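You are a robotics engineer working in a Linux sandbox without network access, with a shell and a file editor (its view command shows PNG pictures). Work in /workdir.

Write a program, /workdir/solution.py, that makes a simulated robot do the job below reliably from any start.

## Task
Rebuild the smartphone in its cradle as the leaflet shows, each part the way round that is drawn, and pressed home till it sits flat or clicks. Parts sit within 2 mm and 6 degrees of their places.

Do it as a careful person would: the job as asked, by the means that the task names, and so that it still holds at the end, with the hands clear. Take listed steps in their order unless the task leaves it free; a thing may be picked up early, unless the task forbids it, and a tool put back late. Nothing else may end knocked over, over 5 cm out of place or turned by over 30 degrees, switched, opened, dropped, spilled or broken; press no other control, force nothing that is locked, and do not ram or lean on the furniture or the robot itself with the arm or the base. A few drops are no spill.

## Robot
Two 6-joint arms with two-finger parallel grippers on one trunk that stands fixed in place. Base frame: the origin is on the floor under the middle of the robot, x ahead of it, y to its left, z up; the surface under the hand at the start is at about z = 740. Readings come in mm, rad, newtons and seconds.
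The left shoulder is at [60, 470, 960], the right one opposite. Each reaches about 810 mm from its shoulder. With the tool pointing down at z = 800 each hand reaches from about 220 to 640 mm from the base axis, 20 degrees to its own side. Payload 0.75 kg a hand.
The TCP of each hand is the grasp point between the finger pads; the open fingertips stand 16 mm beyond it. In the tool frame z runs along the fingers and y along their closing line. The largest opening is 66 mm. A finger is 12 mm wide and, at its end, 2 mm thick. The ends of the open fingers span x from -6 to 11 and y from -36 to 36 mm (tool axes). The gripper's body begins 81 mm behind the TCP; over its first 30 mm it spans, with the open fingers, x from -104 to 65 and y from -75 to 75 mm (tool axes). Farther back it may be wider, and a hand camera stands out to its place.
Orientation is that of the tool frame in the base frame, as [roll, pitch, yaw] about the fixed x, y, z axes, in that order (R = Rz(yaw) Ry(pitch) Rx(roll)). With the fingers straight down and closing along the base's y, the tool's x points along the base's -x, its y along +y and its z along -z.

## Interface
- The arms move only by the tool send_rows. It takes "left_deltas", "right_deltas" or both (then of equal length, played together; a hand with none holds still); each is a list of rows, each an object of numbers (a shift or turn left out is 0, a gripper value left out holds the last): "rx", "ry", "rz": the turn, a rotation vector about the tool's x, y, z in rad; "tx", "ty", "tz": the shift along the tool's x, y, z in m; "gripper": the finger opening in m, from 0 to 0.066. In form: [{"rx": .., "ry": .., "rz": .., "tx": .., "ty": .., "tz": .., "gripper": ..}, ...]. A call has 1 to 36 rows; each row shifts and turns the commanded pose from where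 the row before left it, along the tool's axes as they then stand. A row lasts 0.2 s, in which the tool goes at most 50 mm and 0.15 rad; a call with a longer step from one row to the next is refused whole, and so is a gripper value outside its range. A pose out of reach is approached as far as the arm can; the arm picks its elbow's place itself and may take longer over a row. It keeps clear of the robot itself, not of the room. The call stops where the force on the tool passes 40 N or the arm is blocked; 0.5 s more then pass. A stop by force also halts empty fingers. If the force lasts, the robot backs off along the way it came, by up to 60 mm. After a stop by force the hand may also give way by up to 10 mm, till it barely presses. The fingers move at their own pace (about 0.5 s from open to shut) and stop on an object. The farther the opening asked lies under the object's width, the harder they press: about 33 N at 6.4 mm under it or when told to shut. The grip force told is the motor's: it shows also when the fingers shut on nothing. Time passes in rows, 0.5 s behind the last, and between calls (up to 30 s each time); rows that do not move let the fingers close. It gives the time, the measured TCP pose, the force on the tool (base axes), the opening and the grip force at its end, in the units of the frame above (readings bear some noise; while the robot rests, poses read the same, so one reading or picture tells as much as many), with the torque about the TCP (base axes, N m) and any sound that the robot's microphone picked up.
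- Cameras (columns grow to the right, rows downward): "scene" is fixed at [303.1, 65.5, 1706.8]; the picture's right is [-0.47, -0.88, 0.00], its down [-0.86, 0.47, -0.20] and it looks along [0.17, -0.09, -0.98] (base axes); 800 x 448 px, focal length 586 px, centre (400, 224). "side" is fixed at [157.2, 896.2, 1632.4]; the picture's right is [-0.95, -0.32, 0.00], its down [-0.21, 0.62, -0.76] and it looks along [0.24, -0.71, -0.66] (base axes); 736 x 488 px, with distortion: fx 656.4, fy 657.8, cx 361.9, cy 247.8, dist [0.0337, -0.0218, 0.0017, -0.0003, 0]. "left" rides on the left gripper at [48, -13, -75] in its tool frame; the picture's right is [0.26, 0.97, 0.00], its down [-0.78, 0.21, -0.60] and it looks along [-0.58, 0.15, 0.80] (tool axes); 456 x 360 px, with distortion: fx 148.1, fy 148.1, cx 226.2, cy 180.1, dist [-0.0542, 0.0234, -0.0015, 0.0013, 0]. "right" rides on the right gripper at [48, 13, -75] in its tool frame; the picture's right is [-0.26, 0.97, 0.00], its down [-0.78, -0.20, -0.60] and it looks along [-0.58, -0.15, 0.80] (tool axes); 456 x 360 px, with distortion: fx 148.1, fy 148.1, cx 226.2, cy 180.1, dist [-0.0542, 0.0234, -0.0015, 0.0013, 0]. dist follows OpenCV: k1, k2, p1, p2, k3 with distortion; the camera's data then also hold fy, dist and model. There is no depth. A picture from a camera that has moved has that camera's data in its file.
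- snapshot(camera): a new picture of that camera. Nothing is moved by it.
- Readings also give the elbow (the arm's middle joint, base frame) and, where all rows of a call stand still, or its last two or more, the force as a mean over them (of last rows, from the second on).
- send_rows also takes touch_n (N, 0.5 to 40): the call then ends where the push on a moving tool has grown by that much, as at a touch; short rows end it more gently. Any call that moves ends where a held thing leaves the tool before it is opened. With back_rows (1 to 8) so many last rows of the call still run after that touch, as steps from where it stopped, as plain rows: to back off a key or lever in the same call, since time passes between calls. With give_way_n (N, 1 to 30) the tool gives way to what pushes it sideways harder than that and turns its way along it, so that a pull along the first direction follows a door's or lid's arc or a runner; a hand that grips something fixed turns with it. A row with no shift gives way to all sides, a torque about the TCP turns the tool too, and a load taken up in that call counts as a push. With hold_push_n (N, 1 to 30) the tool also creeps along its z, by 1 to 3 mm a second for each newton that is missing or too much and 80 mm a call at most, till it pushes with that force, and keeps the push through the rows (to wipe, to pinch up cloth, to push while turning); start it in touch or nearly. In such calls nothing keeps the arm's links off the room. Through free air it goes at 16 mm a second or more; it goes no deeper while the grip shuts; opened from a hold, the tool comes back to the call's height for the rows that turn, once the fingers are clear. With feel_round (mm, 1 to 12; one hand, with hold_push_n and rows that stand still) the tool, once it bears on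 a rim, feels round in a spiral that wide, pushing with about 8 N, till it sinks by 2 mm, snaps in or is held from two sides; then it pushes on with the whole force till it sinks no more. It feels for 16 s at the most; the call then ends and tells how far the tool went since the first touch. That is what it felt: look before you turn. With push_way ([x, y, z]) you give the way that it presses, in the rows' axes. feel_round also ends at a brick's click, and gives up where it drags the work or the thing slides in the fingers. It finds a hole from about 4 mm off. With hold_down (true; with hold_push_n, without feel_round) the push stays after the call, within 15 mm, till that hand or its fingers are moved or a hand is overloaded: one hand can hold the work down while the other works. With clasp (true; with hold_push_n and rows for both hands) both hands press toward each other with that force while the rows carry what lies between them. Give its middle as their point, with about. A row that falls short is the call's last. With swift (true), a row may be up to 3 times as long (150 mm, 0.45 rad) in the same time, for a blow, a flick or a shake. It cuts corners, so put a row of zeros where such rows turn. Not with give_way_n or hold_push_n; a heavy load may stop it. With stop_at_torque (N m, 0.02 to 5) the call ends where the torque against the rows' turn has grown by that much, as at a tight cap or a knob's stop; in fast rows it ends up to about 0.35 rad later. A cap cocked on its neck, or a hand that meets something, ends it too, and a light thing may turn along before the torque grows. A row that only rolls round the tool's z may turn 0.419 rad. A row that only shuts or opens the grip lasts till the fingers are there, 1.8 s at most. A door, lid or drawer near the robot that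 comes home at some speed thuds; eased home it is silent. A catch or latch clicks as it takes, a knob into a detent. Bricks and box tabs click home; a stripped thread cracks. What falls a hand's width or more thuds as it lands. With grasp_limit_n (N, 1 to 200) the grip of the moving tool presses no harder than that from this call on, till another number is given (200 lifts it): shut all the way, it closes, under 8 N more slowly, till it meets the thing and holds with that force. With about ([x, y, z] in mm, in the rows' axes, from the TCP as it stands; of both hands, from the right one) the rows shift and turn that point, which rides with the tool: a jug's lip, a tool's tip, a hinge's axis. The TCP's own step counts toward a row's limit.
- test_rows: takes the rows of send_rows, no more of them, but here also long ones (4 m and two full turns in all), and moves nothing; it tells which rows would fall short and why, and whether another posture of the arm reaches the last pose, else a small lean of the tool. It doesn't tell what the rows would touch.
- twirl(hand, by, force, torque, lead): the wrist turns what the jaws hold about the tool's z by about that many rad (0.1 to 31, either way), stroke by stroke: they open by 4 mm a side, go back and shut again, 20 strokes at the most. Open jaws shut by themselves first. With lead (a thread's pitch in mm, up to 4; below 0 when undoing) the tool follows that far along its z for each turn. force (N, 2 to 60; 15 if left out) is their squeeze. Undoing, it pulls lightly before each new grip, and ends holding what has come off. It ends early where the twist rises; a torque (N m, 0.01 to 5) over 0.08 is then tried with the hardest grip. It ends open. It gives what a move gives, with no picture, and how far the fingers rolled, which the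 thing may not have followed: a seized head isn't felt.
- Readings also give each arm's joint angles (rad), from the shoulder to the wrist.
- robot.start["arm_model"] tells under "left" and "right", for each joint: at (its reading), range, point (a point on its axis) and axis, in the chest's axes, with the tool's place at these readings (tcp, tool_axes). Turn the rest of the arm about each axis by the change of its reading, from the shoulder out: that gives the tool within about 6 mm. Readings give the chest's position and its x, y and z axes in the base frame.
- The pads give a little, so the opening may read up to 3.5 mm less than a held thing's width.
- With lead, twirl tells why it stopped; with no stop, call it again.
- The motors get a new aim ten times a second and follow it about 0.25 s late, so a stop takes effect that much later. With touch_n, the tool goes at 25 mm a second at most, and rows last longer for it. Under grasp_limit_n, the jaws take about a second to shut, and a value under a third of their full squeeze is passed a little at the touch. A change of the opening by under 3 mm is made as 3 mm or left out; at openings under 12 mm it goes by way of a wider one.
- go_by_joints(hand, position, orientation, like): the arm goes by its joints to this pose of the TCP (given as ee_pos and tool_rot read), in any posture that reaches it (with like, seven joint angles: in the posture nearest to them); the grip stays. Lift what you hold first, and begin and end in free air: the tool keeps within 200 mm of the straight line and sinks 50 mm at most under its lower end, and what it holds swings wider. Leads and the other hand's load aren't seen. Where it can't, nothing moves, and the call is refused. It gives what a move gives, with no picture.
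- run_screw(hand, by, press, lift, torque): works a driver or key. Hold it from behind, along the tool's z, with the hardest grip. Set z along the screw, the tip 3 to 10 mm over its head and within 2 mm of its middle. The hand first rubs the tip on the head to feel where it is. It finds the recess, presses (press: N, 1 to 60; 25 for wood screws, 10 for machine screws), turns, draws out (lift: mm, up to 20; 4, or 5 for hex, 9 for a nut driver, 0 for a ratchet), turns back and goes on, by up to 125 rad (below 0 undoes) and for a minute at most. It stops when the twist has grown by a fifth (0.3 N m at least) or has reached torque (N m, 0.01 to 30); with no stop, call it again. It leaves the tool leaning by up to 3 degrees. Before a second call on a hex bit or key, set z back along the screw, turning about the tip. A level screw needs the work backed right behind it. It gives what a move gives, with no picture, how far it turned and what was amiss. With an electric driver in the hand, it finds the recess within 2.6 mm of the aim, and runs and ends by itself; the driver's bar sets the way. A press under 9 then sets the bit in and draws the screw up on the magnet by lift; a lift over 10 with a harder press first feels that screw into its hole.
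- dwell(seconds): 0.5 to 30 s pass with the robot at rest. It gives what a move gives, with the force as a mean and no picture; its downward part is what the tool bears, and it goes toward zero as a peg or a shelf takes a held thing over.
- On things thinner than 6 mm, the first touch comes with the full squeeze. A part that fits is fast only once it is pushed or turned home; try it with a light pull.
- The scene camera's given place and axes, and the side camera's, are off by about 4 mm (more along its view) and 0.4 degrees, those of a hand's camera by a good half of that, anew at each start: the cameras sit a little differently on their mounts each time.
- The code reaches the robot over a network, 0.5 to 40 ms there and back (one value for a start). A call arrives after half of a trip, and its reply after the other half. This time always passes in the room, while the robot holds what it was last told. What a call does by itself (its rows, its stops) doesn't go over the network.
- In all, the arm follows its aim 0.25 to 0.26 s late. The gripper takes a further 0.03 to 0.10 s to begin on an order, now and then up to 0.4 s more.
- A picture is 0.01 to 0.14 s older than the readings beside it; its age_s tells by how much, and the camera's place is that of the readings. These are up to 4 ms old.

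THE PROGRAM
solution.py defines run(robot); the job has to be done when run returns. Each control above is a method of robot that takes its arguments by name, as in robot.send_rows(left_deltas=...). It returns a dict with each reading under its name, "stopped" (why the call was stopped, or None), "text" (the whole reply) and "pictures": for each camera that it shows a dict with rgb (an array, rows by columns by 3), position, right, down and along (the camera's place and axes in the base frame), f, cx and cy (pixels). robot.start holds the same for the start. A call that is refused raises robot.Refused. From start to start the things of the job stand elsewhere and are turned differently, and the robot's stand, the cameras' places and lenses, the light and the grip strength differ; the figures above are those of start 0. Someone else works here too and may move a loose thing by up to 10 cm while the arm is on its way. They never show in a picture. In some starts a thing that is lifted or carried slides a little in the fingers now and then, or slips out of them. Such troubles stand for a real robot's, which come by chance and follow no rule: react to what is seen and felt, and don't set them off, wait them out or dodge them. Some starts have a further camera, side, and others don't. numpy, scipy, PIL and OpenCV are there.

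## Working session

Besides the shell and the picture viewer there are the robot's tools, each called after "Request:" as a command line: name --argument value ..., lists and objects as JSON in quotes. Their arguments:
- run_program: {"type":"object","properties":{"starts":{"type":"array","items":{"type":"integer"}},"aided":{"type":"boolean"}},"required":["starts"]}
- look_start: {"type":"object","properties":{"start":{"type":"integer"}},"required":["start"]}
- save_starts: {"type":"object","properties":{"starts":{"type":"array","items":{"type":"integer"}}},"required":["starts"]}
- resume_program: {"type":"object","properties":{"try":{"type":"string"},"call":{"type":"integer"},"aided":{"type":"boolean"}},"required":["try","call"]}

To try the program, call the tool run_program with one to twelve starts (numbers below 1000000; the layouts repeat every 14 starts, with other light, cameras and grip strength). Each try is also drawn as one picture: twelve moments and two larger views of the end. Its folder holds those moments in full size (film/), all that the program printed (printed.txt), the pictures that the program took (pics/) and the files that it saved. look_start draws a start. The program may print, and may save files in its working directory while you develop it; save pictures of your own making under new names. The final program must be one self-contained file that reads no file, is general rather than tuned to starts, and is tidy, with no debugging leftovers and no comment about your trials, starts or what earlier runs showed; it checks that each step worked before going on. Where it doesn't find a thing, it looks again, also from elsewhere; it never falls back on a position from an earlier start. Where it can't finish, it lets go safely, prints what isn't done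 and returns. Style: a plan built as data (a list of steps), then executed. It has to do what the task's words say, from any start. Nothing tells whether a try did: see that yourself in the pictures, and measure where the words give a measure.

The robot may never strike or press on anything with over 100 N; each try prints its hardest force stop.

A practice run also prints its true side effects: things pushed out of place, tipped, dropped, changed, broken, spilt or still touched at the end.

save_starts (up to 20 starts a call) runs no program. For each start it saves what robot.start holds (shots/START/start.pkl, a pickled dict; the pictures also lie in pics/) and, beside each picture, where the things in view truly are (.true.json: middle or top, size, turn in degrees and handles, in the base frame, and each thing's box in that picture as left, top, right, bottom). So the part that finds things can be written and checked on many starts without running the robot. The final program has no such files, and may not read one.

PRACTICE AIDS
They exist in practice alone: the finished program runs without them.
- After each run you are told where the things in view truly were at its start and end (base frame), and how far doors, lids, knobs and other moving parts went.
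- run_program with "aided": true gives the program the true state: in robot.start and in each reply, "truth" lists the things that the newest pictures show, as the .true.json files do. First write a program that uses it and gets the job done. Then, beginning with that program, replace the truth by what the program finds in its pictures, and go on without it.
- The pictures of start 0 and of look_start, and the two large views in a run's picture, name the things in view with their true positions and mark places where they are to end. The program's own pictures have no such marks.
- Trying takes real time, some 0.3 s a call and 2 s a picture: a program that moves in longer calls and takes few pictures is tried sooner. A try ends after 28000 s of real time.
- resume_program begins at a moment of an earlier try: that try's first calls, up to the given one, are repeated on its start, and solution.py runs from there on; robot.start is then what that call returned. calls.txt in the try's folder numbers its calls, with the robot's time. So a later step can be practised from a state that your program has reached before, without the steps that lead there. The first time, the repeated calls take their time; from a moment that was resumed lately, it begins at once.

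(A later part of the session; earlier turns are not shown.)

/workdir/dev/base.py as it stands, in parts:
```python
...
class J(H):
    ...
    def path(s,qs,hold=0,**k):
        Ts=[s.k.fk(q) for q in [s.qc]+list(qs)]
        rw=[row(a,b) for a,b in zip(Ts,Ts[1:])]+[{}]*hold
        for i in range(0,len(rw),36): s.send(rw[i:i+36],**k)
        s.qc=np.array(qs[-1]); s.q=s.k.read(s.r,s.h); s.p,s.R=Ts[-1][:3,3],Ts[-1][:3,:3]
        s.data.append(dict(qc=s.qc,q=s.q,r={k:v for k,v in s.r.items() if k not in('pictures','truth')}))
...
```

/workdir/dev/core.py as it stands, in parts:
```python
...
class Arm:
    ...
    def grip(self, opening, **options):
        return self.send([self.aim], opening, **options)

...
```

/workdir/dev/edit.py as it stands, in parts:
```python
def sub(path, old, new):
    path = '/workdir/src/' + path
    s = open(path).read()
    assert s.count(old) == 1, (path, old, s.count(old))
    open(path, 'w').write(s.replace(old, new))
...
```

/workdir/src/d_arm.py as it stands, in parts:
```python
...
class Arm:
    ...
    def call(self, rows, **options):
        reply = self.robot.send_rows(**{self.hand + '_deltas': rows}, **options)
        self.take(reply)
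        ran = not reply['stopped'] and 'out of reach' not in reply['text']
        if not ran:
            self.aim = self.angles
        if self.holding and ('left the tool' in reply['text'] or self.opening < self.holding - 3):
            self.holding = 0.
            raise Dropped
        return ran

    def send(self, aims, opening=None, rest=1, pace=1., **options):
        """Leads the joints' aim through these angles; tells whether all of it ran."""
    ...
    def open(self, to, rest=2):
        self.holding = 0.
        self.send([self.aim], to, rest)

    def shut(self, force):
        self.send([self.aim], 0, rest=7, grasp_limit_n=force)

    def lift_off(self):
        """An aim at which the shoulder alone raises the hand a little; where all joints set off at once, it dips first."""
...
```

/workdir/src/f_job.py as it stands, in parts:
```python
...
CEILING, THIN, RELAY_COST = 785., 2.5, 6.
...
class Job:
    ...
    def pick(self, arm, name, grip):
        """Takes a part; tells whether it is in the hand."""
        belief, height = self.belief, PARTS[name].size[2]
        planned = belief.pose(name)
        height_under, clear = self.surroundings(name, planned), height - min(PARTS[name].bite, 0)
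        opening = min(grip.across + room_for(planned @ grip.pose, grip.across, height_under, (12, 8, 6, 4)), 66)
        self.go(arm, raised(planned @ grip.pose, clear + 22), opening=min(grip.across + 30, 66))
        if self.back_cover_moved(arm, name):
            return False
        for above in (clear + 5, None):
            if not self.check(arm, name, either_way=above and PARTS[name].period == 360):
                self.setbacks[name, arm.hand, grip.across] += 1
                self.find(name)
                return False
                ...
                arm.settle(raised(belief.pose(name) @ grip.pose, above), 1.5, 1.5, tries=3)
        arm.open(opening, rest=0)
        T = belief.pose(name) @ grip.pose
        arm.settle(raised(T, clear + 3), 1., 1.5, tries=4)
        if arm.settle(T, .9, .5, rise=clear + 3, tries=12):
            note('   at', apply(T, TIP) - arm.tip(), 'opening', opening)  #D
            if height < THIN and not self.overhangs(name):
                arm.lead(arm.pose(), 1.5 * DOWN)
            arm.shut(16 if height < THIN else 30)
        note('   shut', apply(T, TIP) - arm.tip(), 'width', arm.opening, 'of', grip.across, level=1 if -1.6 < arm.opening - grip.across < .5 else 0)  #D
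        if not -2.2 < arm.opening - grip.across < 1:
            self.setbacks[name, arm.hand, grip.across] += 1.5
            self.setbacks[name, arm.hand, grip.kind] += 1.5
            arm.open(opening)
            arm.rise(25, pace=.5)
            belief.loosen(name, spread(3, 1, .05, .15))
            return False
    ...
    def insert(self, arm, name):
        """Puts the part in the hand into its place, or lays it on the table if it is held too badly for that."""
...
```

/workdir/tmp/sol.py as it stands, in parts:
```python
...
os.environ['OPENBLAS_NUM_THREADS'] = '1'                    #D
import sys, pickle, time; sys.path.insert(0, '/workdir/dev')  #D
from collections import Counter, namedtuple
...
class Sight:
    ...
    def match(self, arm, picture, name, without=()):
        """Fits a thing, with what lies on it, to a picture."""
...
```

Request:
run_program --starts '[47,48,45,46]' --aided true

```text
start 47: the program ran to its end; ended at 266 s after 172 calls; force stops 0; side effects: none; picture: runs/057_start47/film.png
truly, at the start (base frame, mm): screen frame middle [545.0, 153.0, 756.0], turned -80.0 degrees; earpiece middle [625.0, -315.0, 755.0], turned -86.0 degrees; loudspeaker middle [562.0, -195.0, 756.0], turned -86.0 degrees; vibration unit middle [570.0, -318.0, 756.0], turned -86.0 degrees; main board middle [410.0, 129.0, 755.0], turned -80.0 degrees; flat battery pack middle [394.0, 217.0, 756.0], turned -80.0 degrees; main camera middle [616.0, -191.0, 756.0], turned -86.0 degrees; wide camera middle [621.0, -253.0, 756.0], turned -86.0 degrees; charging socket block middle [566.0, -257.0, 756.0], turned -86.0 degrees; chip shield middle [509.0, -226.0, 754.0], turned -86.0 degrees; card reader middle [514.0,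 -295.0, 754.0], turned -86.0 degrees; board cover middle [451.0, -220.0, 754.0], turned -86.0 degrees; speaker cover middle [457.0, -309.0, 754.0], turned -86.0 degrees; back cover middle [559.0, 280.0, 750.0], turned 121.0 degrees; wide parts mat middle [485.0, 188.0, 746.0], turned -80.0 degrees; module mat middle [536.0, -259.0, 746.0], turned -86.0 degrees
truly, at the end (base frame, mm): screen frame middle [545.0, 153.0, 756.0], turned -80.0 degrees; earpiece middle [625.0, -315.0, 755.0], turned -86.0 degrees; loudspeaker middle [561.0, -196.0, 756.0], turned -86.0 degrees; vibration unit middle [570.0, -319.0, 756.0], turned -86.0 degrees; main board middle [411.0, 122.0, 755.0], turned -80.0 degrees; flat battery pack middle [394.0, 217.0, 756.0], turned -80.0 degrees; main camera middle [616.0, -192.0, 756.0], turned -86.0 degrees; wide camera middle [621.0, -253.0, 756.0], turned -86.0 degrees; charging socket block middle [566.0, -257.0, 756.0], turned -86.0 degrees; chip shield middle [529.0, -233.0, 747.0], turned 14.0 degrees; card reader middle [514.0, -296.0, 754.0], turned -86.0 degrees; board cover middle [451.0, -220.0, 754.0], turned -86.0 degrees; speaker cover middle [458.0, -310.0, 754.0], turned -86.0 degrees; back cover middle [559.0, 280.0, 750.0], turned 121.0 degrees; module mat middle [536.0, -259.0, 746.0], turned -86.0 degrees; power button middle [385.0, 470.0, 754.0], turned -90.0 degrees
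FOUND back cover [ 563.32  292.92  744.38    0.24    1.5  -149.14]
GRIP limit main board z 0.4 at 0.58 shut 0.74 dw -0.6 F 14 True low 0.08 moved [ 0.13 -0.82  0.44  0.48  0.03 -0.14]
GRIP limit main board z -0.6 at -0.36 shut -0.17 dw -0.6 F 15 True low -2.08 moved [-0.24 -1.44  1.65 -3.57  0.17  0.33]
GRIP limit main board z -1.6 at -1.81 shut -1.41 dw -0.6 F 15 True low -2.42 moved [ 0.46 -1.99  0.98 -1.14  0.86 -0.23]
GRIP limit main board z -2.6 at -2.51 shut -2.92 dw -0.6 F 16 True low -3.45 moved [-0.01  0.63  0.6   1.48  0.27  0.49]
GRIP limit main board z 0.4 at 0.73 shut 0.31 dw -0.6 F 16 True low -0.19 moved [ 0.28 -0.43  0.39 -0.13  0.15  0.27]
GRIP limit main board z 1.0 at 1.29 shut 1.57 dw -0.6 F 16 True low 0.34 moved [ 0.18 -1.78  1.02 -0.79  0.06 -0.19]
GRIP limit main board z 1.4 at 1.58 shut 2.12 dw -53.0 F 0 True low 1.64 moved [ 0.41 -0.47  0.12 -1.24  0.43 -0.04]
GRIP limit main board z 1.8 at 2.21 shut 2.25 dw -53.0 F 20 True low 2.03 moved [ 0.28  0.01  0.18 -1.46 -0.03  0.24]
GRIP limit chip shield z 0.3 at 0.24 shut 0.12 dw -1.2 F 33 True low 0.36 moved [-0.32 -0.45 -0.05 -0.9  -0.31  0.56]
GRIP limit chip shield z -0.7 at -0.41 shut 0.42 dw -24.0 F 26 False low 0.57 moved [ 0.    0.03  0.    0.    0.   -0.01]
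GONE chip shield
END calls 172 pictures 35 cpu 16

start 48: the program ran to its end; ended at 401 s after 277 calls; force stops 0; side effects: none; picture: runs/057_start48/film.png
truly, at the start (base frame, mm): screen frame middle [540.0, 188.0, 756.0], turned -101.0 degrees; earpiece middle [575.0, -265.0, 755.0], turned -100.0 degrees; loudspeaker middle [542.0, -134.0, 756.0], turned -100.0 degrees; vibration unit middle [521.0, -256.0, 756.0], turned -100.0 degrees; main board middle [405.0, 215.0, 755.0], turned -101.0 degrees; flat battery pack middle [423.0, 303.0, 756.0], turned -101.0 degrees; main camera middle [596.0, -143.0, 756.0], turned -100.0 degrees; wide camera middle [585.0, -204.0, 756.0], turned -100.0 degrees; charging socket block middle [531.0, -195.0, 756.0], turned -100.0 degrees; chip shield middle [483.0, -151.0, 754.0], turned -100.0 degrees; card reader middle [471.0, -220.0, 754.0], turned -100.0 degrees; board cover middle [428.0, -131.0, 754.0], turned -100.0 degrees; speaker cover middle [413.0, -220.0, 754.0], turned -100.0 degrees; back cover middle [523.0, 305.0, 750.0], turned -15.0 degrees; module mat middle [501.0, -190.0, 746.0], turned -100.0 degrees; wide plug middle [354.0, -458.0, 744.0], turned -90.0 degrees
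truly, at the end (base frame, mm): screen frame middle [540.0, 188.0, 756.0], turned -101.0 degrees; earpiece middle [575.0, -265.0, 755.0], turned -100.0 degrees; loudspeaker middle [542.0, -134.0, 756.0], turned -100.0 degrees; vibration unit middle [521.0, -256.0, 756.0], turned -100.0 degrees; main board middle [408.0, 214.0, 755.0], turned -102.0 degrees; flat battery pack middle [423.0, 303.0, 756.0], turned -101.0 degrees; main camera middle [596.0, -143.0, 756.0], turned -100.0 degrees; wide camera middle [585.0, -204.0, 756.0], turned -100.0 degrees; charging socket block middle [531.0, -195.0, 756.0], turned -100.0 degrees; chip shield middle [488.0, -147.0, 754.0], turned -99.0 degrees; card reader middle [471.0, -220.0, 754.0], turned -100.0 degrees; board cover middle [428.0, -131.0, 754.0], turned -100.0 degrees; speaker cover middle [413.0, -220.0, 754.0], turned -100.0 degrees; back cover middle [523.0, 305.0, 750.0], turned -15.0 degrees; module mat middle [502.0, -190.0, 746.0], turned -100.0 degrees; wide parts mat middle [498.0, 242.0, 746.0], turned -101.0 degrees
FOUND back cover [521.04 298.11 745.6    2.26   0.07  75.57]
GRIP position main board z 0.4 at 0.77 shut 1.11 dw -0.7 F 19 True low 0.25 moved [ 0.37  0.13  0.88  2.39 -0.31 -0.41]
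GRIP position main board z -0.6 at -0.17 shut 0.07 dw -0.7 F 19 True low -0.85 moved [ 0.37  0.55  0.77  1.79  0.1  -0.32]
GRIP position main board z -1.6 at -1.21 shut -1.08 dw -0.4 F 19 True low -1.60 moved [-0.09 -0.88  0.64 -0.94 -0.03 -0.26]
GRIP position main board z -2.6 at -2.67 shut -2.53 dw -0.7 F 19 True low -3.73 moved [ 0.3   0.44  1.23  3.04  0.   -0.39]
GRIP position main board z 0.4 at 0.85 shut 0.70 dw -0.7 F 20 True low 0.50 moved [ 0.32 -0.85  0.26  0.52 -0.05 -0.14]
GRIP position main board z 1.0 at 1.18 shut 1.30 dw -0.7 F 20 True low 0.18 moved [ 0.49  0.18  1.21  2.5   0.09 -0.24]
GRIP position main board z 1.4 at 1.38 shut 1.99 dw -4.6 F 0 True low 1.34 moved [ 0.66 -1.74  0.39  3.11 -1.41 -0.23]
GRIP position main board z 1.8 at 1.57 shut 1.88 dw -4.6 F 0 True low 1.73 moved [ 0.32  1.7   0.28 -0.   -0.34 -0.1 ]
GRIP position chip shield z 0.3 at 0.62 shut 0.65 dw -1.0 F 17 True low 0.89 moved [-0.29  0.06 -0.11 -1.21 -0.36 -0.32]
GRIP position chip shield z -0.7 at -0.46 shut 0.23 dw -1.0 F 16 False low 0.25 moved [ 0.   -0.02 -0.   -0.   -0.    0.  ]
GRIP position chip shield z -1.7 at -1.62 shut -1.33 dw -1.0 F 16 True low -1.03 moved [-0.5  -0.13 -0.21 -0.89  0.55 -0.79]
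GRIP position chip shield z -2.7 at -2.62 shut -2.17 dw -1.0 F 17 True low -2.33 moved [ 0.61 -0.05 -0.01 -0.78 -0.18  0.26]
GRIP position chip shield z 0.3 at 0.55 shut 1.10 dw -1.0 F 16 True low 1.18 moved [ 0.69 -0.23 -0.19 -0.47  0.72 -0.55]
GRIP position chip shield z 1.2 at 1.41 shut 1.42 dw -1.0 F 17 True low 1.42 moved [ 0.04 -0.91 -0.11 -0.2  -0.22 -0.03]
GRIP position chip shield z 1.7 at 1.67 shut 2.34 dw -1.0 F 16 True low 2.33 moved [ 1.09  0.46  0.01 -0.33  0.52 -0.57]
GRIP position chip shield z 2.2 at 2.46 shut 2.17 dw -1.0 F 16 True low 2.25 moved [-0.04 -0.52 -0.17 -0.66 -0.14 -0.68]
GRIP position chip shield z 2.6 at 2.63 shut 3.28 dw -1.0 F 17 True low 2.76 moved [ 0.14 -0.26  0.16 -0.59  0.27 -0.86]
END calls 277 pictures 55 cpu 25

start 45: the program ran to its end; ended at 187 s after 122 calls; force stops 0; side effects: none; picture: runs/057_start45/film.png
truly, at the start (base frame, mm): screen frame middle [570.0, 210.0, 756.0], turned -80.0 degrees; earpiece middle [604.0, -277.0, 755.0], turned -97.0 degrees; loudspeaker middle [564.0, -147.0, 756.0], turned -97.0 degrees; vibration unit middle [549.0, -270.0, 756.0], turned -97.0 degrees; main board middle [435.0, 186.0, 755.0], turned -80.0 degrees; flat battery pack middle [419.0, 274.0, 756.0], turned -80.0 degrees; main camera middle [619.0, -154.0, 756.0], turned -97.0 degrees; wide camera middle [611.0, -216.0, 756.0], turned -97.0 degrees; charging socket block middle [557.0, -209.0, 756.0], turned -97.0 degrees; chip shield middle [506.0, -167.0, 754.0], turned -97.0 degrees; card reader middle [498.0, -237.0, 754.0], turned -97.0 degrees; board cover middle [451.0, -151.0, 754.0], turned -97.0 degrees; speaker cover middle [440.0, -240.0, 754.0], turned -97.0 degrees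; back cover middle [595.0, 354.0, 748.0], turned 80.0 degrees; wide parts mat middle [510.0, 245.0, 746.0], turned -80.0 degrees; module mat middle [527.0, -205.0, 746.0], turned -97.0 degrees
truly, at the end (base frame, mm): screen frame middle [570.0, 210.0, 756.0], turned -80.0 degrees; earpiece middle [602.0, -293.0, 748.0], turned -97.0 degrees; loudspeaker middle [564.0, -148.0, 756.0], turned -97.0 degrees; vibration unit middle [548.0, -277.0, 751.0], turned 83.0 degrees; main board middle [438.0, 178.0, 755.0], turned -80.0 degrees; flat battery pack middle [419.0, 274.0, 756.0], turned -80.0 degrees; main camera middle [620.0, -146.0, 753.0], turned 83.0 degrees; wide camera middle [610.0, -223.0, 752.0], turned 83.0 degrees; charging socket block middle [556.0, -217.0, 753.0], turned 83.0 degrees; chip shield middle [533.0, -177.0, 747.0], turned 32.0 degrees; card reader middle [497.0, -245.0, 754.0], turned -97.0 degrees; board cover middle [451.0, -151.0, 754.0], turned -97.0 degrees; speaker cover middle [440.0, -240.0, 754.0], turned -97.0 degrees; back cover middle [595.0, 354.0, 748.0], turned 80.0 degrees; module mat middle [527.0, -206.0, 746.0], turned -97.0 degrees; wide parts mat middle [510.0, 245.0, 746.0], turned -80.0 degrees
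FOUND back cover [595.28 350.55 742.52   0.77   8.64 170.06]
GRIP limit main board z 0.4 at 0.40 shut 0.55 dw -0.6 F 15 True low -0.70 moved [-1.1  -1.37  1.18 -1.05  1.34 -0.04]
GRIP limit main board z -0.6 at -0.67 shut -0.52 dw -0.6 F 16 True low -1.49 moved [ 0.88 -1.49  1.02  1.07  1.31  0.08]
GRIP limit main board z -1.6 at -1.68 shut -1.13 dw -0.6 F 15 True low -1.94 moved [0.24 0.23 0.77 0.95 0.05 0.38]
GRIP limit main board z -2.6 at -2.75 shut -2.39 dw -0.3 F 16 True low -3.44 moved [ 0.37 -2.42  1.06 -0.5   0.31 -0.26]
GRIP limit main board z 0.4 at 0.21 shut -0.06 dw -0.3 F 14 True low -0.48 moved [ 0.46 -0.38  0.53  1.79  0.54  0.1 ]
GRIP limit main board z 1.0 at 0.96 shut 1.14 dw -0.3 F 15 True low 0.20 moved [ 0.51 -1.51  1.05  0.95  0.38  0.07]
GONE main board
GRIP limit chip shield z 0.3 at -0.09 shut -0.61 dw -10.0 F 33 False low -0.60 moved [-0.01  0.01 -0.   -0.   -0.    0.  ]
GONE chip shield
END calls 122 pictures 27 cpu 12

start 46: the program ran to its end; ended at 412 s after 284 calls; force stops 0; side effects: none; picture: runs/057_start46/film.png
truly, at the start (base frame, mm): screen frame middle [570.0, 149.0, 756.0], turned -84.0 degrees; earpiece middle [553.0, -305.0, 755.0], turned -104.0 degrees; loudspeaker middle [530.0, -172.0, 756.0], turned -104.0 degrees; vibration unit middle [500.0, -292.0, 756.0], turned -104.0 degrees; main board middle [434.0, 136.0, 755.0], turned -84.0 degrees; flat battery pack middle [425.0, 225.0, 756.0], turned -84.0 degrees; main camera middle [583.0, -185.0, 756.0], turned -104.0 degrees; wide camera middle [568.0, -245.0, 756.0], turned -104.0 degrees; charging socket block middle [515.0, -232.0, 756.0], turned -104.0 degrees; chip shield middle [470.0, -184.0, 754.0], turned -104.0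 degrees; card reader middle [453.0, -252.0, 754.0], turned -104.0 degrees; board cover middle [417.0, -161.0, 754.0], turned -104.0 degrees; speaker cover middle [395.0, -248.0, 754.0], turned -104.0 degrees; back cover middle [534.0, 320.0, 748.0], turned 64.0 degrees; module mat middle [486.0, -224.0, 746.0], turned -104.0 degrees; wide plug middle [354.0, -508.0, 744.0], turned -90.0 degrees
truly, at the end (base frame, mm): screen frame middle [570.0, 149.0, 756.0], turned -84.0 degrees; earpiece middle [553.0, -305.0, 755.0], turned -104.0 degrees; loudspeaker middle [530.0, -171.0, 756.0], turned -104.0 degrees; vibration unit middle [500.0, -291.0, 756.0], turned -104.0 degrees; main board middle [434.0, 130.0, 755.0], turned -85.0 degrees; flat battery pack middle [425.0, 225.0, 756.0], turned -84.0 degrees; main camera middle [583.0, -185.0, 756.0], turned -104.0 degrees; wide camera middle [568.0, -245.0, 756.0], turned -104.0 degrees; charging socket block middle [515.0, -231.0, 756.0], turned -104.0 degrees; chip shield middle [474.0, -178.0, 754.0], turned -103.0 degrees; card reader middle [453.0, -252.0, 754.0], turned -104.0 degrees; board cover middle [417.0, -160.0, 754.0], turned -104.0 degrees; speaker cover middle [395.0, -248.0, 754.0], turned -104.0 degrees; back cover middle [534.0, 320.0, 748.0], turned 64.0 degrees; module mat middle [486.0, -224.0, 746.0], turned -104.0 degrees; wide parts mat middle [514.0, 189.0, 746.0], turned -84.0 degrees
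FOUND back cover [536.68 319.09 743.51   3.99  -7.91 157.47]
GRIP position main board z 0.4 at 0.32 shut 0.11 dw -0.8 F 26 True low -0.63 moved [-0.12 -0.33  0.69  1.02  0.36  0.05]
GRIP position main board z -0.6 at -0.88 shut -1.09 dw -0.8 F 26 True low -1.61 moved [ 0.36  0.11  0.49 -0.87  0.55  0.08]
GRIP position main board z -1.6 at -1.61 shut -1.84 dw -0.8 F 26 True low -2.66 moved [-0.02  0.02  0.52  1.11  0.31 -0.13]
GRIP position main board z -2.6 at -2.24 shut -2.26 dw -0.8 F 25 True low -3.80 moved [ 0.12 -1.29  1.6  -3.89 -0.18  0.06]
GRIP position main board z 0.4 at 0.27 shut 0.26 dw -0.8 F 26 True low -1.20 moved [-0.01 -1.14  1.14 -2.21  0.29 -0.21]
GRIP position main board z 1.0 at 0.79 shut 0.67 dw -0.8 F 25 True low 0.29 moved [-0.09 -0.32  0.27 -0.87 -0.11 -0.27]
GRIP position main board z 1.4 at 0.94 shut 0.82 dw -0.8 F 25 True low 0.93 moved [-0.11 -0.18 -0.07  0.15 -0.12 -0.11]
GRIP position main board z 1.8 at 1.98 shut 1.98 dw -4.7 F 1 True low 1.83 moved [ 0.23 -1.23  0.11  0.82 -0.51 -0.06]
GRIP position chip shield z 0.3 at 0.40 shut 0.21 dw -0.9 F 20 True low 0.68 moved [ 0.72 -0.09 -0.35 -0.98  1.3  -0.7 ]
GRIP position chip shield z -0.7 at -1.09 shut -0.88 dw -1.5 F 22 True low -0.60 moved [ 0.2  -0.36 -0.33 -1.12  0.71 -0.2 ]
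GRIP position chip shield z -1.7 at -1.91 shut -1.71 dw -0.9 F 21 True low -1.29 moved [ 0.23  0.24 -0.21 -1.47 -0.39  0.15]
GRIP position chip shield z -2.7 at -2.34 shut -2.54 dw -0.9 F 20 True low -2.63 moved [ 0.25  1.33  0.22 -0.36 -0.01  1.36]
GRIP position chip shield z 0.3 at 0.30 shut -0.21 dw -0.9 F 20 True low 0.09 moved [ 0.24 -0.15 -0.29 -1.45 -0.13  0.09]
GRIP position chip shield z 1.2 at 1.03 shut 1.04 dw -0.9 F 20 True low 1.20 moved [-0.21  0.   -0.25 -1.19 -0.11 -0.02]
GRIP position chip shield z 1.7 at 1.20 shut 1.08 dw -1.2 F 20 True low 1.42 moved [-0.21 -0.23 -0.25 -0.68  0.45 -0.42]
GRIP position chip shield z 2.2 at 1.80 shut 1.81 dw -1.2 F 20 True low 2.69 moved [ 0.51  0.57 -0.76 -2.21  2.65 -1.29]
GRIP position chip shield z 2.6 at 2.50 shut 2.50 dw -1.5 F 22 False low 2.41 moved [-0.   -0.01 -0.   -0.    0.    0.01]
END calls 284 pictures 55 cpu 23
```

```bash
cd /workdir; cat > tmp/ed.py <<'EOF'
import sys; sys.path.insert(0,'/workdir/dev')
from edit import *
sub('d_arm.py', '''    def shut(self, force):
        self.send([self.aim], 0, rest=7, grasp_limit_n=force)

''', '')
sub('d_arm.py', "self.opening < self.holding - 3)", "self.opening < self.holding - 2.5)")
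sub('f_job.py', "arm.shut(16 if height < THIN else 30)", "arm.open(grip.across - (4.5 if height < 3 else 6), rest=5)")
sub('f_job.py', "height_under, (12, 8, 6, 4)), 66)", "height_under, (18, 12, 8, 6, 4)), 66)")
EOF
python3 tmp/ed.py
for r in "056_start29 vibration" "056_start45 vibration" "056_start45 main.board"; do set -- $r; echo == $r; awk "/held $2/{f=1} /done $2/{f=0} f" runs/$1/trace.txt | grep -E "push|DRAWN|OFFSET|   run" | cut -c1-130 | sed 's/ F .*//' | head -34 | tail -30; done
```

```text
== 056_start29 vibration
   run t=414.5 miss [ 0.01 -0.9  -0.72] [3.24 2.38 0.71]
   run t=416.2 miss [-0.05  0.2  -0.16] [-2.75 -0.13 -1.13]
   push [-0.7   0.64 -2.09] [ 152. -110.  -11.]
   push [-0.67 -0.99 -2.42] [ 149. -108.  -17.]
   push [-3.24 -0.9  -2.46] [128. -92. -13.]
   OFFSET vibration unit [ -4.08  -0.28   0.01 133.11 -90.02  -8.26]
  DRAWN vibration unit True corner [-4.06 -0.12 -1.43] [133. -90.  -8.] worst [-4.09 -0.13]
   run t=427.5 miss [ 0.32 -1.55  0.23] [-2.98 -0.48 -0.44]
   OFFSET vibration unit [   0.66    3.19    8.97  151.58 -122.15  -36.97]
   run t=429.7 miss [ 0.27  1.02 -0.41] [-0.94 -0.16 -0.27]
   run t=431.5 miss [-0.25  0.66  0.02] [ 1.29 -3.27  4.25]
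   run t=433.2 miss [-0.14 -0.57  0.32] [-0.26 -2.52  3.12]
   push [-0.4   0.73 -2.67] [ 144. -111.  -12.]
   push [-0.46  0.38 -2.45] [ 148. -113.  -11.]
   push [-3.17 -0.1  -2.03] [123. -94. -10.]
   OFFSET vibration unit [ -3.8    0.08  -0.17 128.39 -90.49  -7.06]
  DRAWN vibration unit True corner [-3.78  0.23 -1.59] [128. -90.  -7.] worst [-3.8   0.23]
   run t=444.4 miss [0.28 0.26 0.43] [-1.46 -1.39 -1.28]
   OFFSET vibration unit [   1.04    1.07    8.53  152.36 -132.16   -6.18]
   run t=446.7 miss [0.62 0.14 0.69] [ 2.87  1.56 -4.53]
   run t=448.5 miss [-1.04 -0.66 -1.16] [-1.87  3.54  0.98]
   run t=450.2 miss [-0.63 -0.04 -1.64] [-1.2   1.54  1.53]
   run t=452.0 miss [-1.03 -0.46 -0.23] [ 0.28 -0.41 -0.37]
   run t=453.7 miss [0.   0.31 0.46] [-2.37 -2.25 -1.94]
   push [ 0.31 -0.46 -2.26] [ 142. -113.   -7.]
   push [-1.1  -3.33 -2.48] [ 135. -101.  -24.]
   push [-4.71 -7.15 -2.97] [103. -78. -19.]
   OFFSET vibration unit [ -5.06  -6.87  -1.55 115.   -71.56 -18.96]
  DRAWN vibration unit True corner [-5.12 -6.65 -2.74] [115. -72. -19.] worst [-6.9 -4.8]
   run t=465.9 miss [ 0.57  0.06 -1.65] [ 0.25 -0.35 -1.12]
== 056_start45 vibration
   run t=422.6 miss [0.84 1.24 0.67] [-2.33 -5.    1.05]
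   run t=424.3 miss [0.28 0.14 1.4 ] [-2.06 -1.92  2.09]
   run t=426.1 miss [-0.5   0.18  1.21] [ 2.67  2.44 -4.4 ]
   run t=427.8 miss [-0.86 -1.99  1.16] [ 0.29 -3.19  6.89]
   run t=429.5 miss [ 0.12 -0.04 -0.27] [ 0.81  0.45 -3.56]
   push [-0.33 -0.32 -0.97] [ 140. -116.   -9.]
   push [-0.41 -0.99 -1.1 ] [ 142. -113.  -10.]
   push [-3.68 -4.32 -1.78] [107. -96. -18.]
   OFFSET vibration unit [ -4.    -4.72  -0.12 112.28 -88.66 -32.81]
  DRAWN vibration unit True corner [-4.12 -4.38 -1.44] [112. -89. -33.] worst [-4.87 -3.69]
   run t=440.6 miss [ 0.59  0.14 -0.89] [-0.42 -0.02 -1.44]
   OFFSET vibration unit [   0.88    1.32   10.5   161.18 -130.54    9.77]
   run t=442.7 miss [-1.85 -0.66 -0.23] [2.07 0.1  3.96]
   run t=444.4 miss [ 0.67  0.16 -0.51] [-2.93  0.34 -3.79]
   run t=446.2 miss [ 0.09  0.33 -0.8 ] [-1.46 -1.81  1.21]
   push [ 0.5   0.25 -1.95] [ 145. -119.   -6.]
   push [ 0.27  0.22 -1.88] [ 149. -117.   -8.]
   push [-1.57 -1.28 -1.43] [ 127. -103.  -10.]
   OFFSET vibration unit [  -2.05   -2.05    0.06  134.   -102.41  -19.49]
  DRAWN vibration unit True corner [-2.07 -1.79 -1.48] [ 134. -102.  -19.] worst [-2.1  -1.81]
   run t=457.2 miss [0.01 0.9  0.8 ] [-1.64 -1.6   0.16]
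   OFFSET vibration unit [   1.36    0.41    9.1   152.74 -131.03    6.3 ]
   run t=459.2 miss [ 1.03 -1.64 -1.66] [-1.79 -2.55  7.13]
   run t=460.9 miss [-0.14  0.59  1.54] [ 1.88 -1.25 -1.12]
   run t=462.7 miss [-0.17 -0.44 -0.68] [-3.28 -0.69  3.56]
   push [ 0.62  0.86 -2.32] [ 147. -117.   -5.]
   push [ 0.26  0.45 -1.99] [ 152. -115.    0.]
   push [ 0.2   0.55 -1.95] [ 124. -109.   -3.]
   OFFSET vibration unit [   0.25    0.28   -0.27  131.66 -113.67    0.33]
  DRAWN vibration unit True corner [ 0.35  0.39 -1.9 ] [ 132. -114.    0.] worst [0.32 0.41]
== 056_start45 main.board
   run t=734.2 miss [-0.18 -0.65  0.17] [-0.66 -4.75 -6.38]
   run t=735.9 miss [-0.63  1.14 -1.24] [5.86 2.83 4.37]
   run t=737.6 miss [-0.58  1.15 -1.31] [ 2.49  1.56 -1.75]
   run t=739.3 miss [-2.11 -0.51 -0.78] [-2.87  0.23  3.65]
   run t=741.1 miss [-0.98  1.84 -0.65] [-0.71  7.42  4.87]
   run t=742.8 miss [-0.47  0.88 -0.9 ] [2.79 0.39 0.24]
   push [1.29 2.21 0.9 ] [-35. -77.   5.]
   push [-1.6  -1.65  1.06] [-31. -70.   8.]
   push [-4.33 -4.93 -2.27] [ -7. -50.  18.]
   OFFSET main board [-4.43  5.31 -0.89  0.74 60.52 17.81]
  DRAWN main board True corner [-4.88 -5.09 -0.13] [ 1. 61. 18.] worst [-5.49 -3.84]
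   run t=754.2 miss [ 0.85 -2.35  3.9 ] [ 2.76 -4.96 -9.03]
   OFFSET main board [   0.66    1.21    5.82  -55.18 -108.21    8.17]
   run t=756.5 miss [-1.02 -0.85  2.99] [-1.62 -3.69 -0.34]
   run t=758.2 miss [ 0.39 -1.95  0.34] [ 0.63 -1.34  1.14]
   run t=759.9 miss [-0.29  0.43 -0.1 ] [-0.72 -2.91 -6.49]
   run t=761.6 miss [-0.53  0.55 -1.37] [ 2.35  0.56 -1.46]
   run t=763.4 miss [-0.93 -0.19 -1.27] [-2.25  0.46  0.81]
   push [1.64 1.14 1.03] [-28. -80.   3.]
   push [-0.22 -1.7   1.16] [-24. -75.   2.]
   push [-2.19 -2.83  1.18] [ -8. -66.   8.]
   OFFSET main board [ -1.98   2.57   1.87 -20.75 -36.15  13.88]
  DRAWN main board True corner [-2.33 -2.39  0.89] [-21. -36.  14.] worst [-2.71 -1.49]
   run t=774.6 miss [ 0.47 -0.88  1.87] [-0.39 -4.99  0.05]
   OFFSET main board [   0.92   -0.46    8.23  -50.57 -100.67   -1.95]
   run t=777.0 miss [ 0.57  1.69 -0.2 ] [-1.41  4.5  -1.82]
   run t=778.7 miss [1.52 0.19 0.21] [ 2.72 -5.54 -2.53]
   run t=780.4 miss [-0.18 -1.5   0.24] [-1.14 -0.37 -1.9 ]
   run t=782.2 miss [-1.38 -1.55 -0.41] [-1.14  2.87 -1.22]
   run t=783.9 miss [-0.07  0.67 -0.02] [ 0.54 -2.46  1.42]
```

```bash
cd /workdir; cat > tmp/dr3.py <<'EOF'
import re,glob,sys,collections,numpy as np
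by=collections.defaultdict(list)
for f in sorted(sum((glob.glob(f'runs/{p}*/trace.txt') for p in sys.argv[1:]),[])):
    P=[]; n=0
    for l in open(f):
        m=re.match(r'LEG (.*) (left|right) cost (\S+) heading (\S+) lean (\S+)',l)
        if m: leg=m.groups(); n=0
        m=re.match(r'   push \[([^\]]*)\] \[(.*)\]',l)
        if m: P.append([float(v) for v in m[1].split()])
        m=re.match(r'  DRAWN (.*) (True|False) corner \[([^\]]*)\] \[([^\]]*)\] worst \[(.*)\]',l)
        if m and len(P)==3:
            w=[float(v) for v in m[5].split()]; c=[float(v) for v in m[3].split()]
            by[m[1]].append((f[5:16],leg[1][0]+leg[3]+'/'+leg[4],n,np.array(P),c,w)); n+=1
        if m: P=[]
for name,rs in by.items():
    ok=np.array([r[5][0]>-1.3 and r[5][1]<1.4 for r in rs]); first=np.array([r[2]==0 for r in rs])
    Z=np.array([r[3][:,2] for r in rs]); C=np.array([r[4] for r in rs]); X=np.array([r[3][0,:2] for r in rs])
    print(name,len(rs),'bad',(~ok).sum(),'first bad %d/%d'%((~ok&first).sum(),first.sum()),'ok: z',Z[ok].mean(0).round(1),Z[ok].std(0).round(1),'pic z %.1f'%C[ok,2].mean(),'xy0',X[ok].mean(0).round(1),X[ok].std(0).round(1))
    for r,k in zip(rs,ok):
        if not k: print('    ',r[0],r[1],r[2],*[p.round(1) for p in r[3]],np.round(r[4],1))
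EOF
python3 tmp/dr3.py 043 048 049 056
```

```text
earpiece 34 bad 0 first bad 0/33 ok: z [-1.6 -1.5 -1.4] [0.5 0.6 0.5] pic z -1.1 xy0 [0.3 0.7] [0.6 0.5]
vibration unit 46 bad 8 first bad 3/37 ok: z [-2.1 -2.1 -2.1] [0.7 0.6 0.6] pic z -1.9 xy0 [0.2 0.5] [0.5 0.6]
     048_start30 r0/28 0 [ 0.5  0.2 -2. ] [-0.8  0.1 -2.3] [-1.6 -0.4 -1.2] [-1.3 -0.2 -0.5]
     048_start30 r0/28 1 [ 1.1 -0.4 -0.7] [-1.4 -3.7 -1.2] [-6.5 -9.  -2. ] [-7.5 -9.3 -1.7]
     048_start30 r0/28 2 [-0.2  0.9 -1.7] [-2.  -1.9 -1. ] [-5.9 -5.6 -1.7] [-5.7 -5.7 -1.3]
     056_start29 r0/28 0 [-0.7  0.6 -2.1] [-0.7 -1.  -2.4] [-3.2 -0.9 -2.5] [-4.1 -0.1 -1.4]
     056_start29 r0/28 1 [-0.4  0.7 -2.7] [-0.5  0.4 -2.4] [-3.2 -0.1 -2. ] [-3.8  0.2 -1.6]
     056_start29 r0/28 2 [ 0.3 -0.5 -2.3] [-1.1 -3.3 -2.5] [-4.7 -7.2 -3. ] [-5.1 -6.6 -2.7]
     056_start45 r0/28 0 [-0.3 -0.3 -1. ] [-0.4 -1.  -1.1] [-3.7 -4.3 -1.8] [-4.1 -4.4 -1.4]
     056_start45 r0/28 1 [ 0.5  0.2 -2. ] [ 0.3  0.2 -1.9] [-1.6 -1.3 -1.4] [-2.1 -1.8 -1.5]
loudspeaker 34 bad 3 first bad 2/31 ok: z [-1.4 -1.6 -1.3] [0.7 0.5 0.5] pic z -1.1 xy0 [0.7 0.6] [0.6 0.6]
     043_start20 r90/36 0 [ 0.3 -0.  -1.9] [ 0.2 -0.9 -1.5] [ 0.1 -1.2 -0.8] [ 0.3 -1.5  0.1]
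     043_start20 r90/36 1 [ 0.6 -0.1 -1.4] [ 0.3 -0.2 -1.7] [ 0.1 -0.5 -0.9] [ 0.4 -1.6  0.1]
     056_start45 l0/28 0 [-0.5  1.6 -0.6] [-2.9 -1.5 -0.1] [-5.9 -2.1 -0.3] [-6.3 -1.   1. ]
main board 46 bad 15 first bad 9/39 ok: z [-1.1 -1.2 -1.1] [0.8 0.9 0.8] pic z -0.7 xy0 [0.2 1.1] [0.6 0.6]
     043_start26 l0/28 0 [1.3 1.3 0.5] [-1.1 -1.6  1. ] [-5.4 -4.1  0.3] [-6.  -3.4  1.1]
     043_start26 l0/28 1 [0.2 2.  0.1] [-2.8 -3.9 -0.4] [-6.5 -7.6 -1. ] [-7.1 -7.8  0.5]
     043_start26 l0/28 2 [1.7 1.8 1.2] [-0.9 -2.4  1.2] [-5.3 -5.6 -1.2] [-5.3 -5.7 -0.2]
     048_start32 l0/36 0 [-0.2  1.4 -1.4] [-3.  -0.5 -1. ] [-5.4 -0.4 -1.2] [-0.3  0.1 -0.4]
     048_start33 r0/28 0 [-0.1  2.3 -1.8] [-1.9 -0.  -1.8] [-2.5  0.2 -2.2] [-0.3 -0.3 -1.2]
     048_start34 l0/28 0 [-0.5  2.2 -0.8] [-1.  -0.8 -0.7] [-1.1 -0.3 -0.9] [ 0.4  0.2 -1.3]
     049_start39 l0/28 0 [-0.3  1.6 -1.6] [-1.2 -0.5 -1.7] [-3.4 -0.1 -0.7] [ 0.1 -0.2 -1. ]
     049_start46 l0/36 0 [-0.6  2.  -1.2] [-2.7 -0.4 -0.8] [-3.7 -0.2 -1. ] [-0.3  0.2 -0.8]
     056_start45 l0/28 0 [1.3 2.2 0.9] [-1.6 -1.6  1.1] [-4.3 -4.9 -2.3] [-4.9 -5.1 -0.1]
     056_start45 l0/28 1 [1.6 1.1 1. ] [-0.2 -1.7  1.2] [-2.2 -2.8  1.2] [-2.3 -2.4  0.9]
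     056_start45 l0/28 2 [ 1.2  2.  -0.2] [-2.3 -2.4 -0.1] [-9.  -5.8 -2.5] [-9.4 -5.6 -1.2]
     056_start47 r0/28 0 [0.3 1.6 0.2] [-2.1 -0.8  0.3] [-4.6 -2.   0.4] [-3.7 -2.1  0.7]
     056_start47 r0/28 1 [1.5 2.  0.4] [-1.2 -1.3  0.5] [-5.  -4.1  0.4] [-5.2 -3.5  1.1]
     056_start47 r0/28 2 [0.9 1.6 0.6] [-1.8 -2.   0.6] [-3.2 -3.   0.7] [-4.  -3.3  0.4]
     056_start47 r0/28 0 [-0.1  1.1 -1.3] [-3.7  0.2 -0.7] [-4.6  0.4 -0.5] [-0.4  0.1 -1. ]
battery 32 bad 3 first bad 2/29 ok: z [-0.5 -0.8 -0.6] [0.5 0.4 0.4] pic z -0.3 xy0 [0.5 1.1] [0.7 0.9]
     043_start26 l-90/28 0 [ 2.  -0.7 -0.8] [ 2.3 -2.1 -1. ] [ 1.8 -6.8 -0.1] [ 2.6 -8.6  0.9]
     049_start45 l0/28 0 [ 0.2  2.1 -0.6] [-0.4 -0.  -0.3] [-1.2 -0.2  0.6] [-1.6 -0.2  2.4]
     049_start45 l0/28 1 [ 0.3  2.1 -0.5] [-2.8 -4.7  0.4] [-3.9 -7.7  0.3] [-3.6 -8.3  2.2]
```

```bash
cd /workdir; cat > tmp/pr1.py <<'EOF'
import re,glob,sys,collections,numpy as np
by=collections.defaultdict(list)
for f in sorted(sum((glob.glob(f'runs/{p}*/trace.txt') for p in sys.argv[1:]),[])):
    last={}; pend=None; pushes=[]
    for l in open(f):
        m=re.match(r'   push (\d+) \[([^\]]*)\]',l)
        if m: pushes.append([float(v) for v in m[2].split()])
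        m=re.match(r'  PRESSED (.*) (\d+) (True|False)',l)
        if m: pend=(m[1],int(m[2]),m[3]=='True',pushes); pushes=[]
        m=re.match(r'  INSPECT (.*) (\d) \[([^\]]*)\]',l)
        if m:
            o=np.array([float(v) for v in m[3].split()])
            if pend and pend[0]==m[1]: by[m[1]].append((f[5:16],pend[1],pend[2],last[m[1]],o,np.array(pend[3]))); pend=None
            last[m[1]]=o
for n,rs in by.items():
    y0=np.array([r[3][5] for r in rs])*.0573; y1=np.array([r[4][5] for r in rs])*.0573
    print(n,len(rs),'nosnap',sum(not r[2] for r in rs),'force',dict(collections.Counter(r[1] for r in rs if r[2])),'yaw before sd %.1f after sd %.1f max %.1f, change %.1f+-%.1f'%(y0.std(),y1.std(),abs(y1).max(),(y1-y0).mean(),(y1-y0).std()))
    if 'cover' in n and 'back' not in n:
        for r,a,b in zip(rs,y0,y1):
            if abs(b)>1.8: print('    ',r[0],r[1],r[2],r[3][:3].round(1),'%.1f -> %.1f'%(a,b),r[5].round(1).tolist())
EOF
python3 tmp/pr1.py 043 048 049 056
```

```text
wide camera 31 nosnap 0 force {17: 4, 12: 20, 7: 7} yaw before sd 0.7 after sd 0.7 max 1.7, change -0.0+-0.7
main camera 31 nosnap 0 force {12: 23, 7: 6, 17: 2} yaw before sd 1.2 after sd 0.9 max 2.6, change -0.2+-0.7
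charging socket 40 nosnap 8 force {12: 24, 17: 8} yaw before sd 1.1 after sd 0.9 max 2.2, change -0.5+-0.8
card reader 42 nosnap 12 force {7: 30} yaw before sd 1.2 after sd 1.1 max 3.1, change -0.3+-0.6
chip shield 33 nosnap 4 force {12: 25, 7: 4} yaw before sd 1.1 after sd 1.3 max 4.1, change -0.4+-0.8
speaker cover 29 nosnap 0 force {17: 26, 12: 3} yaw before sd 0.9 after sd 1.2 max 4.4, change -0.2+-0.9
     056_start29 17 True [-0.   0.1  0.6] -3.8 -> -3.6 [[1.0, -1.2, 0.5], [0.9, -1.1, 1.1], [1.0, -0.9, 1.8]]
     056_start49 17 True [ 0.1  0.2 -0.2] 0.1 -> -4.4 [[-0.8, 0.5, 0.1], [-0.1, -0.1, 0.5], [0.4, -0.4, 1.6]]
board cover 37 nosnap 8 force {17: 26, 12: 3} yaw before sd 0.9 after sd 1.0 max 4.0, change 0.0+-0.4
     043_start19 17 True [-0.5  0.1  1.4] -2.0 -> -2.4 [[0.1, 1.4, 1.3], [0.1, 1.6, 1.8], [0.1, 1.9, 2.5]]
     048_start36 17 True [-0.4  0.   1.3] -1.4 -> -1.8 [[-0.5, 1.1, 0.8], [-0.6, 1.6, 1.1], [-0.3, 2.2, 2.0]]
     049_start46 12 True [ 0.4 -0.4  1.1] -3.4 -> -4.0 [[0.9, -0.1, 0.5], [1.2, -0.1, 2.1]]
back cover 27 nosnap 0 force {22: 20, 17: 6, 32: 1} yaw before sd 0.2 after sd 0.2 max 0.9, change -0.1+-0.3
```

```bash
cd /workdir; show(){ awk "/$2/{f=1} f{print; n++} /$3/{if(f)exit}" runs/$1/trace.txt | grep -v "rough\|candidate\|cradle\| mat \|screen frame" | sed 's/ F \[.*sag/ sag/' | cut -c1-170; }; show 056_start50 "held speaker" "shut" | head -50; echo; show 056_start48 "held speaker" "SHIFTED" | head; echo; show 056_start45 "held loudsp" "SHIFTED" | head
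```

```text
CK 543 held speaker cover t=839 truth [445.0, -282.0, 784.0] yaw -93.0 tilt 1 [783.0, 785.0]
   run t=842.3 miss [-1.47  3.88  0.05] [ 4.6  -3.23 -0.05] sag [-3.  3. -4. -2.  3. 10.] q [ 0.89  0.85  1.19 -0.51  0.87 -1.97]
  picture 143 t=842.3
   see r speaker cover   like 0.95 sup 0.73 shift [0.28 0.31 0.12] [-11.   5. -10.] chi 0.5 blur 0.75
   OFFSET speaker cover [  1.91  -3.65  20.77 -15.93  11.03  -8.32]
   run t=844.5 miss [0.37 0.96 0.13] [-3.01  0.52  0.78] sag [-2.  3. -4. -4.  3.  9.] q [ 0.89  0.85  1.22 -0.53  0.82 -1.94]
  picture 144 t=844.5
   see r speaker cover   like 0.90 sup 0.44 shift [ 0.   -0.02 -0.24] [-6. 12.  3.] chi 0.3 blur 0.77
   see r speaker cover   like 0.90 sup 0.44 shift [-0.04  0.02 -0.45] [-7. 31.  3.] chi 0.4 blur 0.77
   OFFSET speaker cover [-0.44 -0.96 10.4   2.15 -1.86 -1.16]
SHIFTED speaker cover
   run t=847.9 miss [-3.05 -0.27 -0.23] [ 2.79  6.26 -0.97] sag [-5.  2. -5.  1.  9.  8.] q [ 1.09  0.87  1.28 -0.61  0.86 -1.67]
  picture 145 t=847.9
   see r speaker cover   like 0.96 sup 0.78 shift [ 0.1  -0.06  0.21] [ 1. -8. -2.] chi 0.2 blur 0.81
   OFFSET speaker cover [-90.67  46.86  -9.97  -3.21 -11.42 -15.99]
   run t=849.8 miss [-0.45  1.12  0.85] [ 1.56  1.03 -0.51] sag [-5.  3. -4.  2. 11.  7.] q [ 1.09  0.88  1.3  -0.62  0.82 -1.66]
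   run t=851.5 miss [-0.63 -1.07 -2.48] [-3.82  2.83  5.63] sag [-5.  3. -4.  2. 11.  7.] q [ 1.09  0.89  1.29 -0.62  0.83 -1.64]
   room 10
LEG speaker cover right cost 0.5 heading 0 lean 28 tilt [0. 0.]
   run t=857.1 miss [ 0.09 -0.13  0.3 ] [-4.79 -3.13  2.84] sag [-4.  3. -4. -2.  8.  7.] q [ 1.1   0.85  1.27 -0.58  0.89 -1.69]
  picture 146 t=857.1
   see r speaker cover   like 0.99 sup 0.89 shift [ 0.16 -0.22 -0.77] [-1. -3.  2.] chi 1.8 blur 0.85
   OFFSET speaker cover [-93.51  47.85 -28.77   3.59  -1.8  -17.31]
   run t=859.2 miss [-0.34 -0.71  0.23] [3.56 1.7  7.67] sag [-5.  2. -4.  1. 10. 13.] q [ 1.1   0.89  1.26 -0.61  0.87 -1.65]
  picture 147 t=859.2
   see r speaker cover   like 0.98 sup 0.86 shift [0.01 0.16 0.23] [-0.  1. -3.] chi 1.5 blur 0.83
   OFFSET speaker cover [-93.51  47.88 -28.64   3.34  -1.73 -18.95]
   run t=861.8 miss [ 0.34 -0.6  -0.85] [-4.17 -0.11 -5.95] sag [-4.  2. -5. -0. 10.  8.] q [ 1.1   0.89  1.27 -0.61  0.85 -1.66]
   run t=863.5 miss [ 0.15 -0.07 -1.3 ] [-0.81  0.84  3.95] sag [-4.  1. -6. -1. 11.  8.] q [ 1.1   0.9   1.26 -0.62  0.85 -1.64]
   run t=865.3 miss [ 1.28 -1.49 -1.32] [-4.4   1.04 -3.97] sag [-4.  1. -7. -3. 12.  6.] q [ 1.1   0.9   1.27 -0.62  0.85 -1.65]
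   run t=867.0 miss [-0.21  0.29 -1.15] [ 1.67 -0.98  6.31] sag [-4.  1. -7. -2. 12.  9.] q [ 1.1   0.9   1.26 -0.62  0.86 -1.64]
   run t=868.8 miss [ 1.22 -1.13 -1.27] [ 0.69 -0.71 -3.17] sag [-3.  0. -8. -2. 13.  7.] q [ 1.1   0.9   1.26 -0.62  0.85 -1.65]
   run t=870.5 miss [-0.73  0.29 -1.38] [-1.14  1.34  2.87] sag [-4.  1. -9. -2. 14.  7.] q [ 1.1   0.9   1.26 -0.62  0.85 -1.65]
   run t=872.3 miss [ 0.42 -0.95 -0.94] [ 3.22 -0.56  1.2 ] sag [-4.  0. -9. -1. 14.  7.] q [ 1.1   0.91  1.26 -0.61  0.86 -1.65]
   run t=874.0 miss [ 0.72 -1.25 -1.3 ] [-7.43  1.5  -4.47] sag [-3. -0. -9. -3. 15.  5.] q [ 1.1   0.9   1.27 -0.62  0.84 -1.65]
   run t=875.8 miss [-0.5   0.51 -1.25] [0.44 0.65 1.75] sag [ -4.   0. -10.  -2.  15.   6.] q [ 1.1   0.9   1.26 -0.61  0.85 -1.65]
   run t=877.5 miss [ 1.05 -1.42 -1.04] [ 1.25  0.73 -2.8 ] sag [ -3.  -0. -10.  -2.  15.   5.] q [ 1.1   0.91  1.26 -0.61  0.86 -1.65]
   run t=879.3 miss [ 0.67 -1.85 -1.36] [-6.74 -1.16 -4.08] sag [ -3.  -1. -11.  -4.  15.   2.] q [ 1.1   0.9   1.26 -0.61  0.85 -1.65]
   run t=881.0 miss [-0.56 -0.39 -1.28] [-6.78  1.74  0.93] sag [ -3.  -1. -11.  -6.  17.   2.] q [ 1.1   0.9   1.27 -0.62  0.85 -1.64]
   run t=882.8 miss [-0.28 -0.05 -0.95] [1.09 3.73 5.19] sag [ -3.  -2. -12.  -5.  19.   4.] q [ 1.1   0.91  1.26 -0.62  0.86 -1.64]
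   shut [-0.28 -0.05 -0.95] width 64.6 of 55

CK 631 held speaker cover t=1044 truth [413.0, -218.0, 784.0] yaw -100.0 tilt 1 [782.0, 785.0]
   run t=1047.4 miss [-2.73  2.35  6.23] [  2.93 -11.99   7.19] sag [-4.  3.  5. 13. -3. 11.] q [ 1.01  1.16  0.62 -0.53  1.08 -1.88]
  picture 143 t=1047.4
   see r speaker cover   like 0.95 sup 0.70 shift [-0.12 -0.19  0.64] [-50. -20.  -5.] chi 1.2 blur 0.81
   OFFSET speaker cover [  2.16  -3.45  15.36  -9.18 -12.27 -12.82]
   run t=1049.6 miss [1.52 0.54 1.03] [-1.71  3.1  -2.99] sag [-3.  4.  7. 14.  0. 10.] q [ 1.    1.13  0.71 -0.52  0.99 -1.85]
  picture 144 t=1049.6
   see r speaker cover   like 0.92 sup 0.42 shift [-0.07  0.14 -0.43] [-35.  43.   0.] chi 1.0 blur 0.83
   see r speaker cover   like 0.92 sup 0.43 shift [-0.15  0.15 -0.51] [-54.  86.  -2.] chi 0.9 blur 0.83
   OFFSET speaker cover [-1.67 -0.34 10.16 35.87 -3.17  0.77]

CK 314 held loudspeaker t=511 truth [566.0, -148.0, 783.0] yaw -98.0 tilt 1 [781.0, 786.0]
   run t=513.7 miss [-1.09  1.83  4.3 ] [15.11  3.93  5.64] sag [  2.   1.  10.  11. -11.  -2.] q [0.79 1.07 0.8  0.43 0.81 2.1 ]
  picture 69 t=513.7
   see r loudspeaker     like 0.95 sup 0.74 shift [ 0.05 -0.02  0.36] [ 20. -23. -14.] chi 0.7 blur 0.86
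   OFFSET loudspeaker [   2.8    -1.15   15.98   82.11 -136.24  -18.48]
   run t=515.9 miss [-0.49 -2.56 -3.99] [-2.68  5.74 -2.99] sag [ 2. -0.  8.  9. -9. -3.] q [0.8  1.12 0.7  0.43 0.87 2.11]
  picture 70 t=515.9
   see r loudspeaker     like 0.94 sup 0.70 shift [0.23 0.22 0.5 ] [ 45. -31.  -3.] chi 0.9 blur 0.90
   OFFSET loudspeaker [   2.07    3.94   14.28  121.76 -147.95   -0.35]
   run t=518.0 miss [-0.3   1.11  0.09] [ 3.79 -1.52  2.63] sag [  1.   0.   8.  12. -11.  -1.] q [0.8  1.16 0.62 0.36 0.95 2.17]
```

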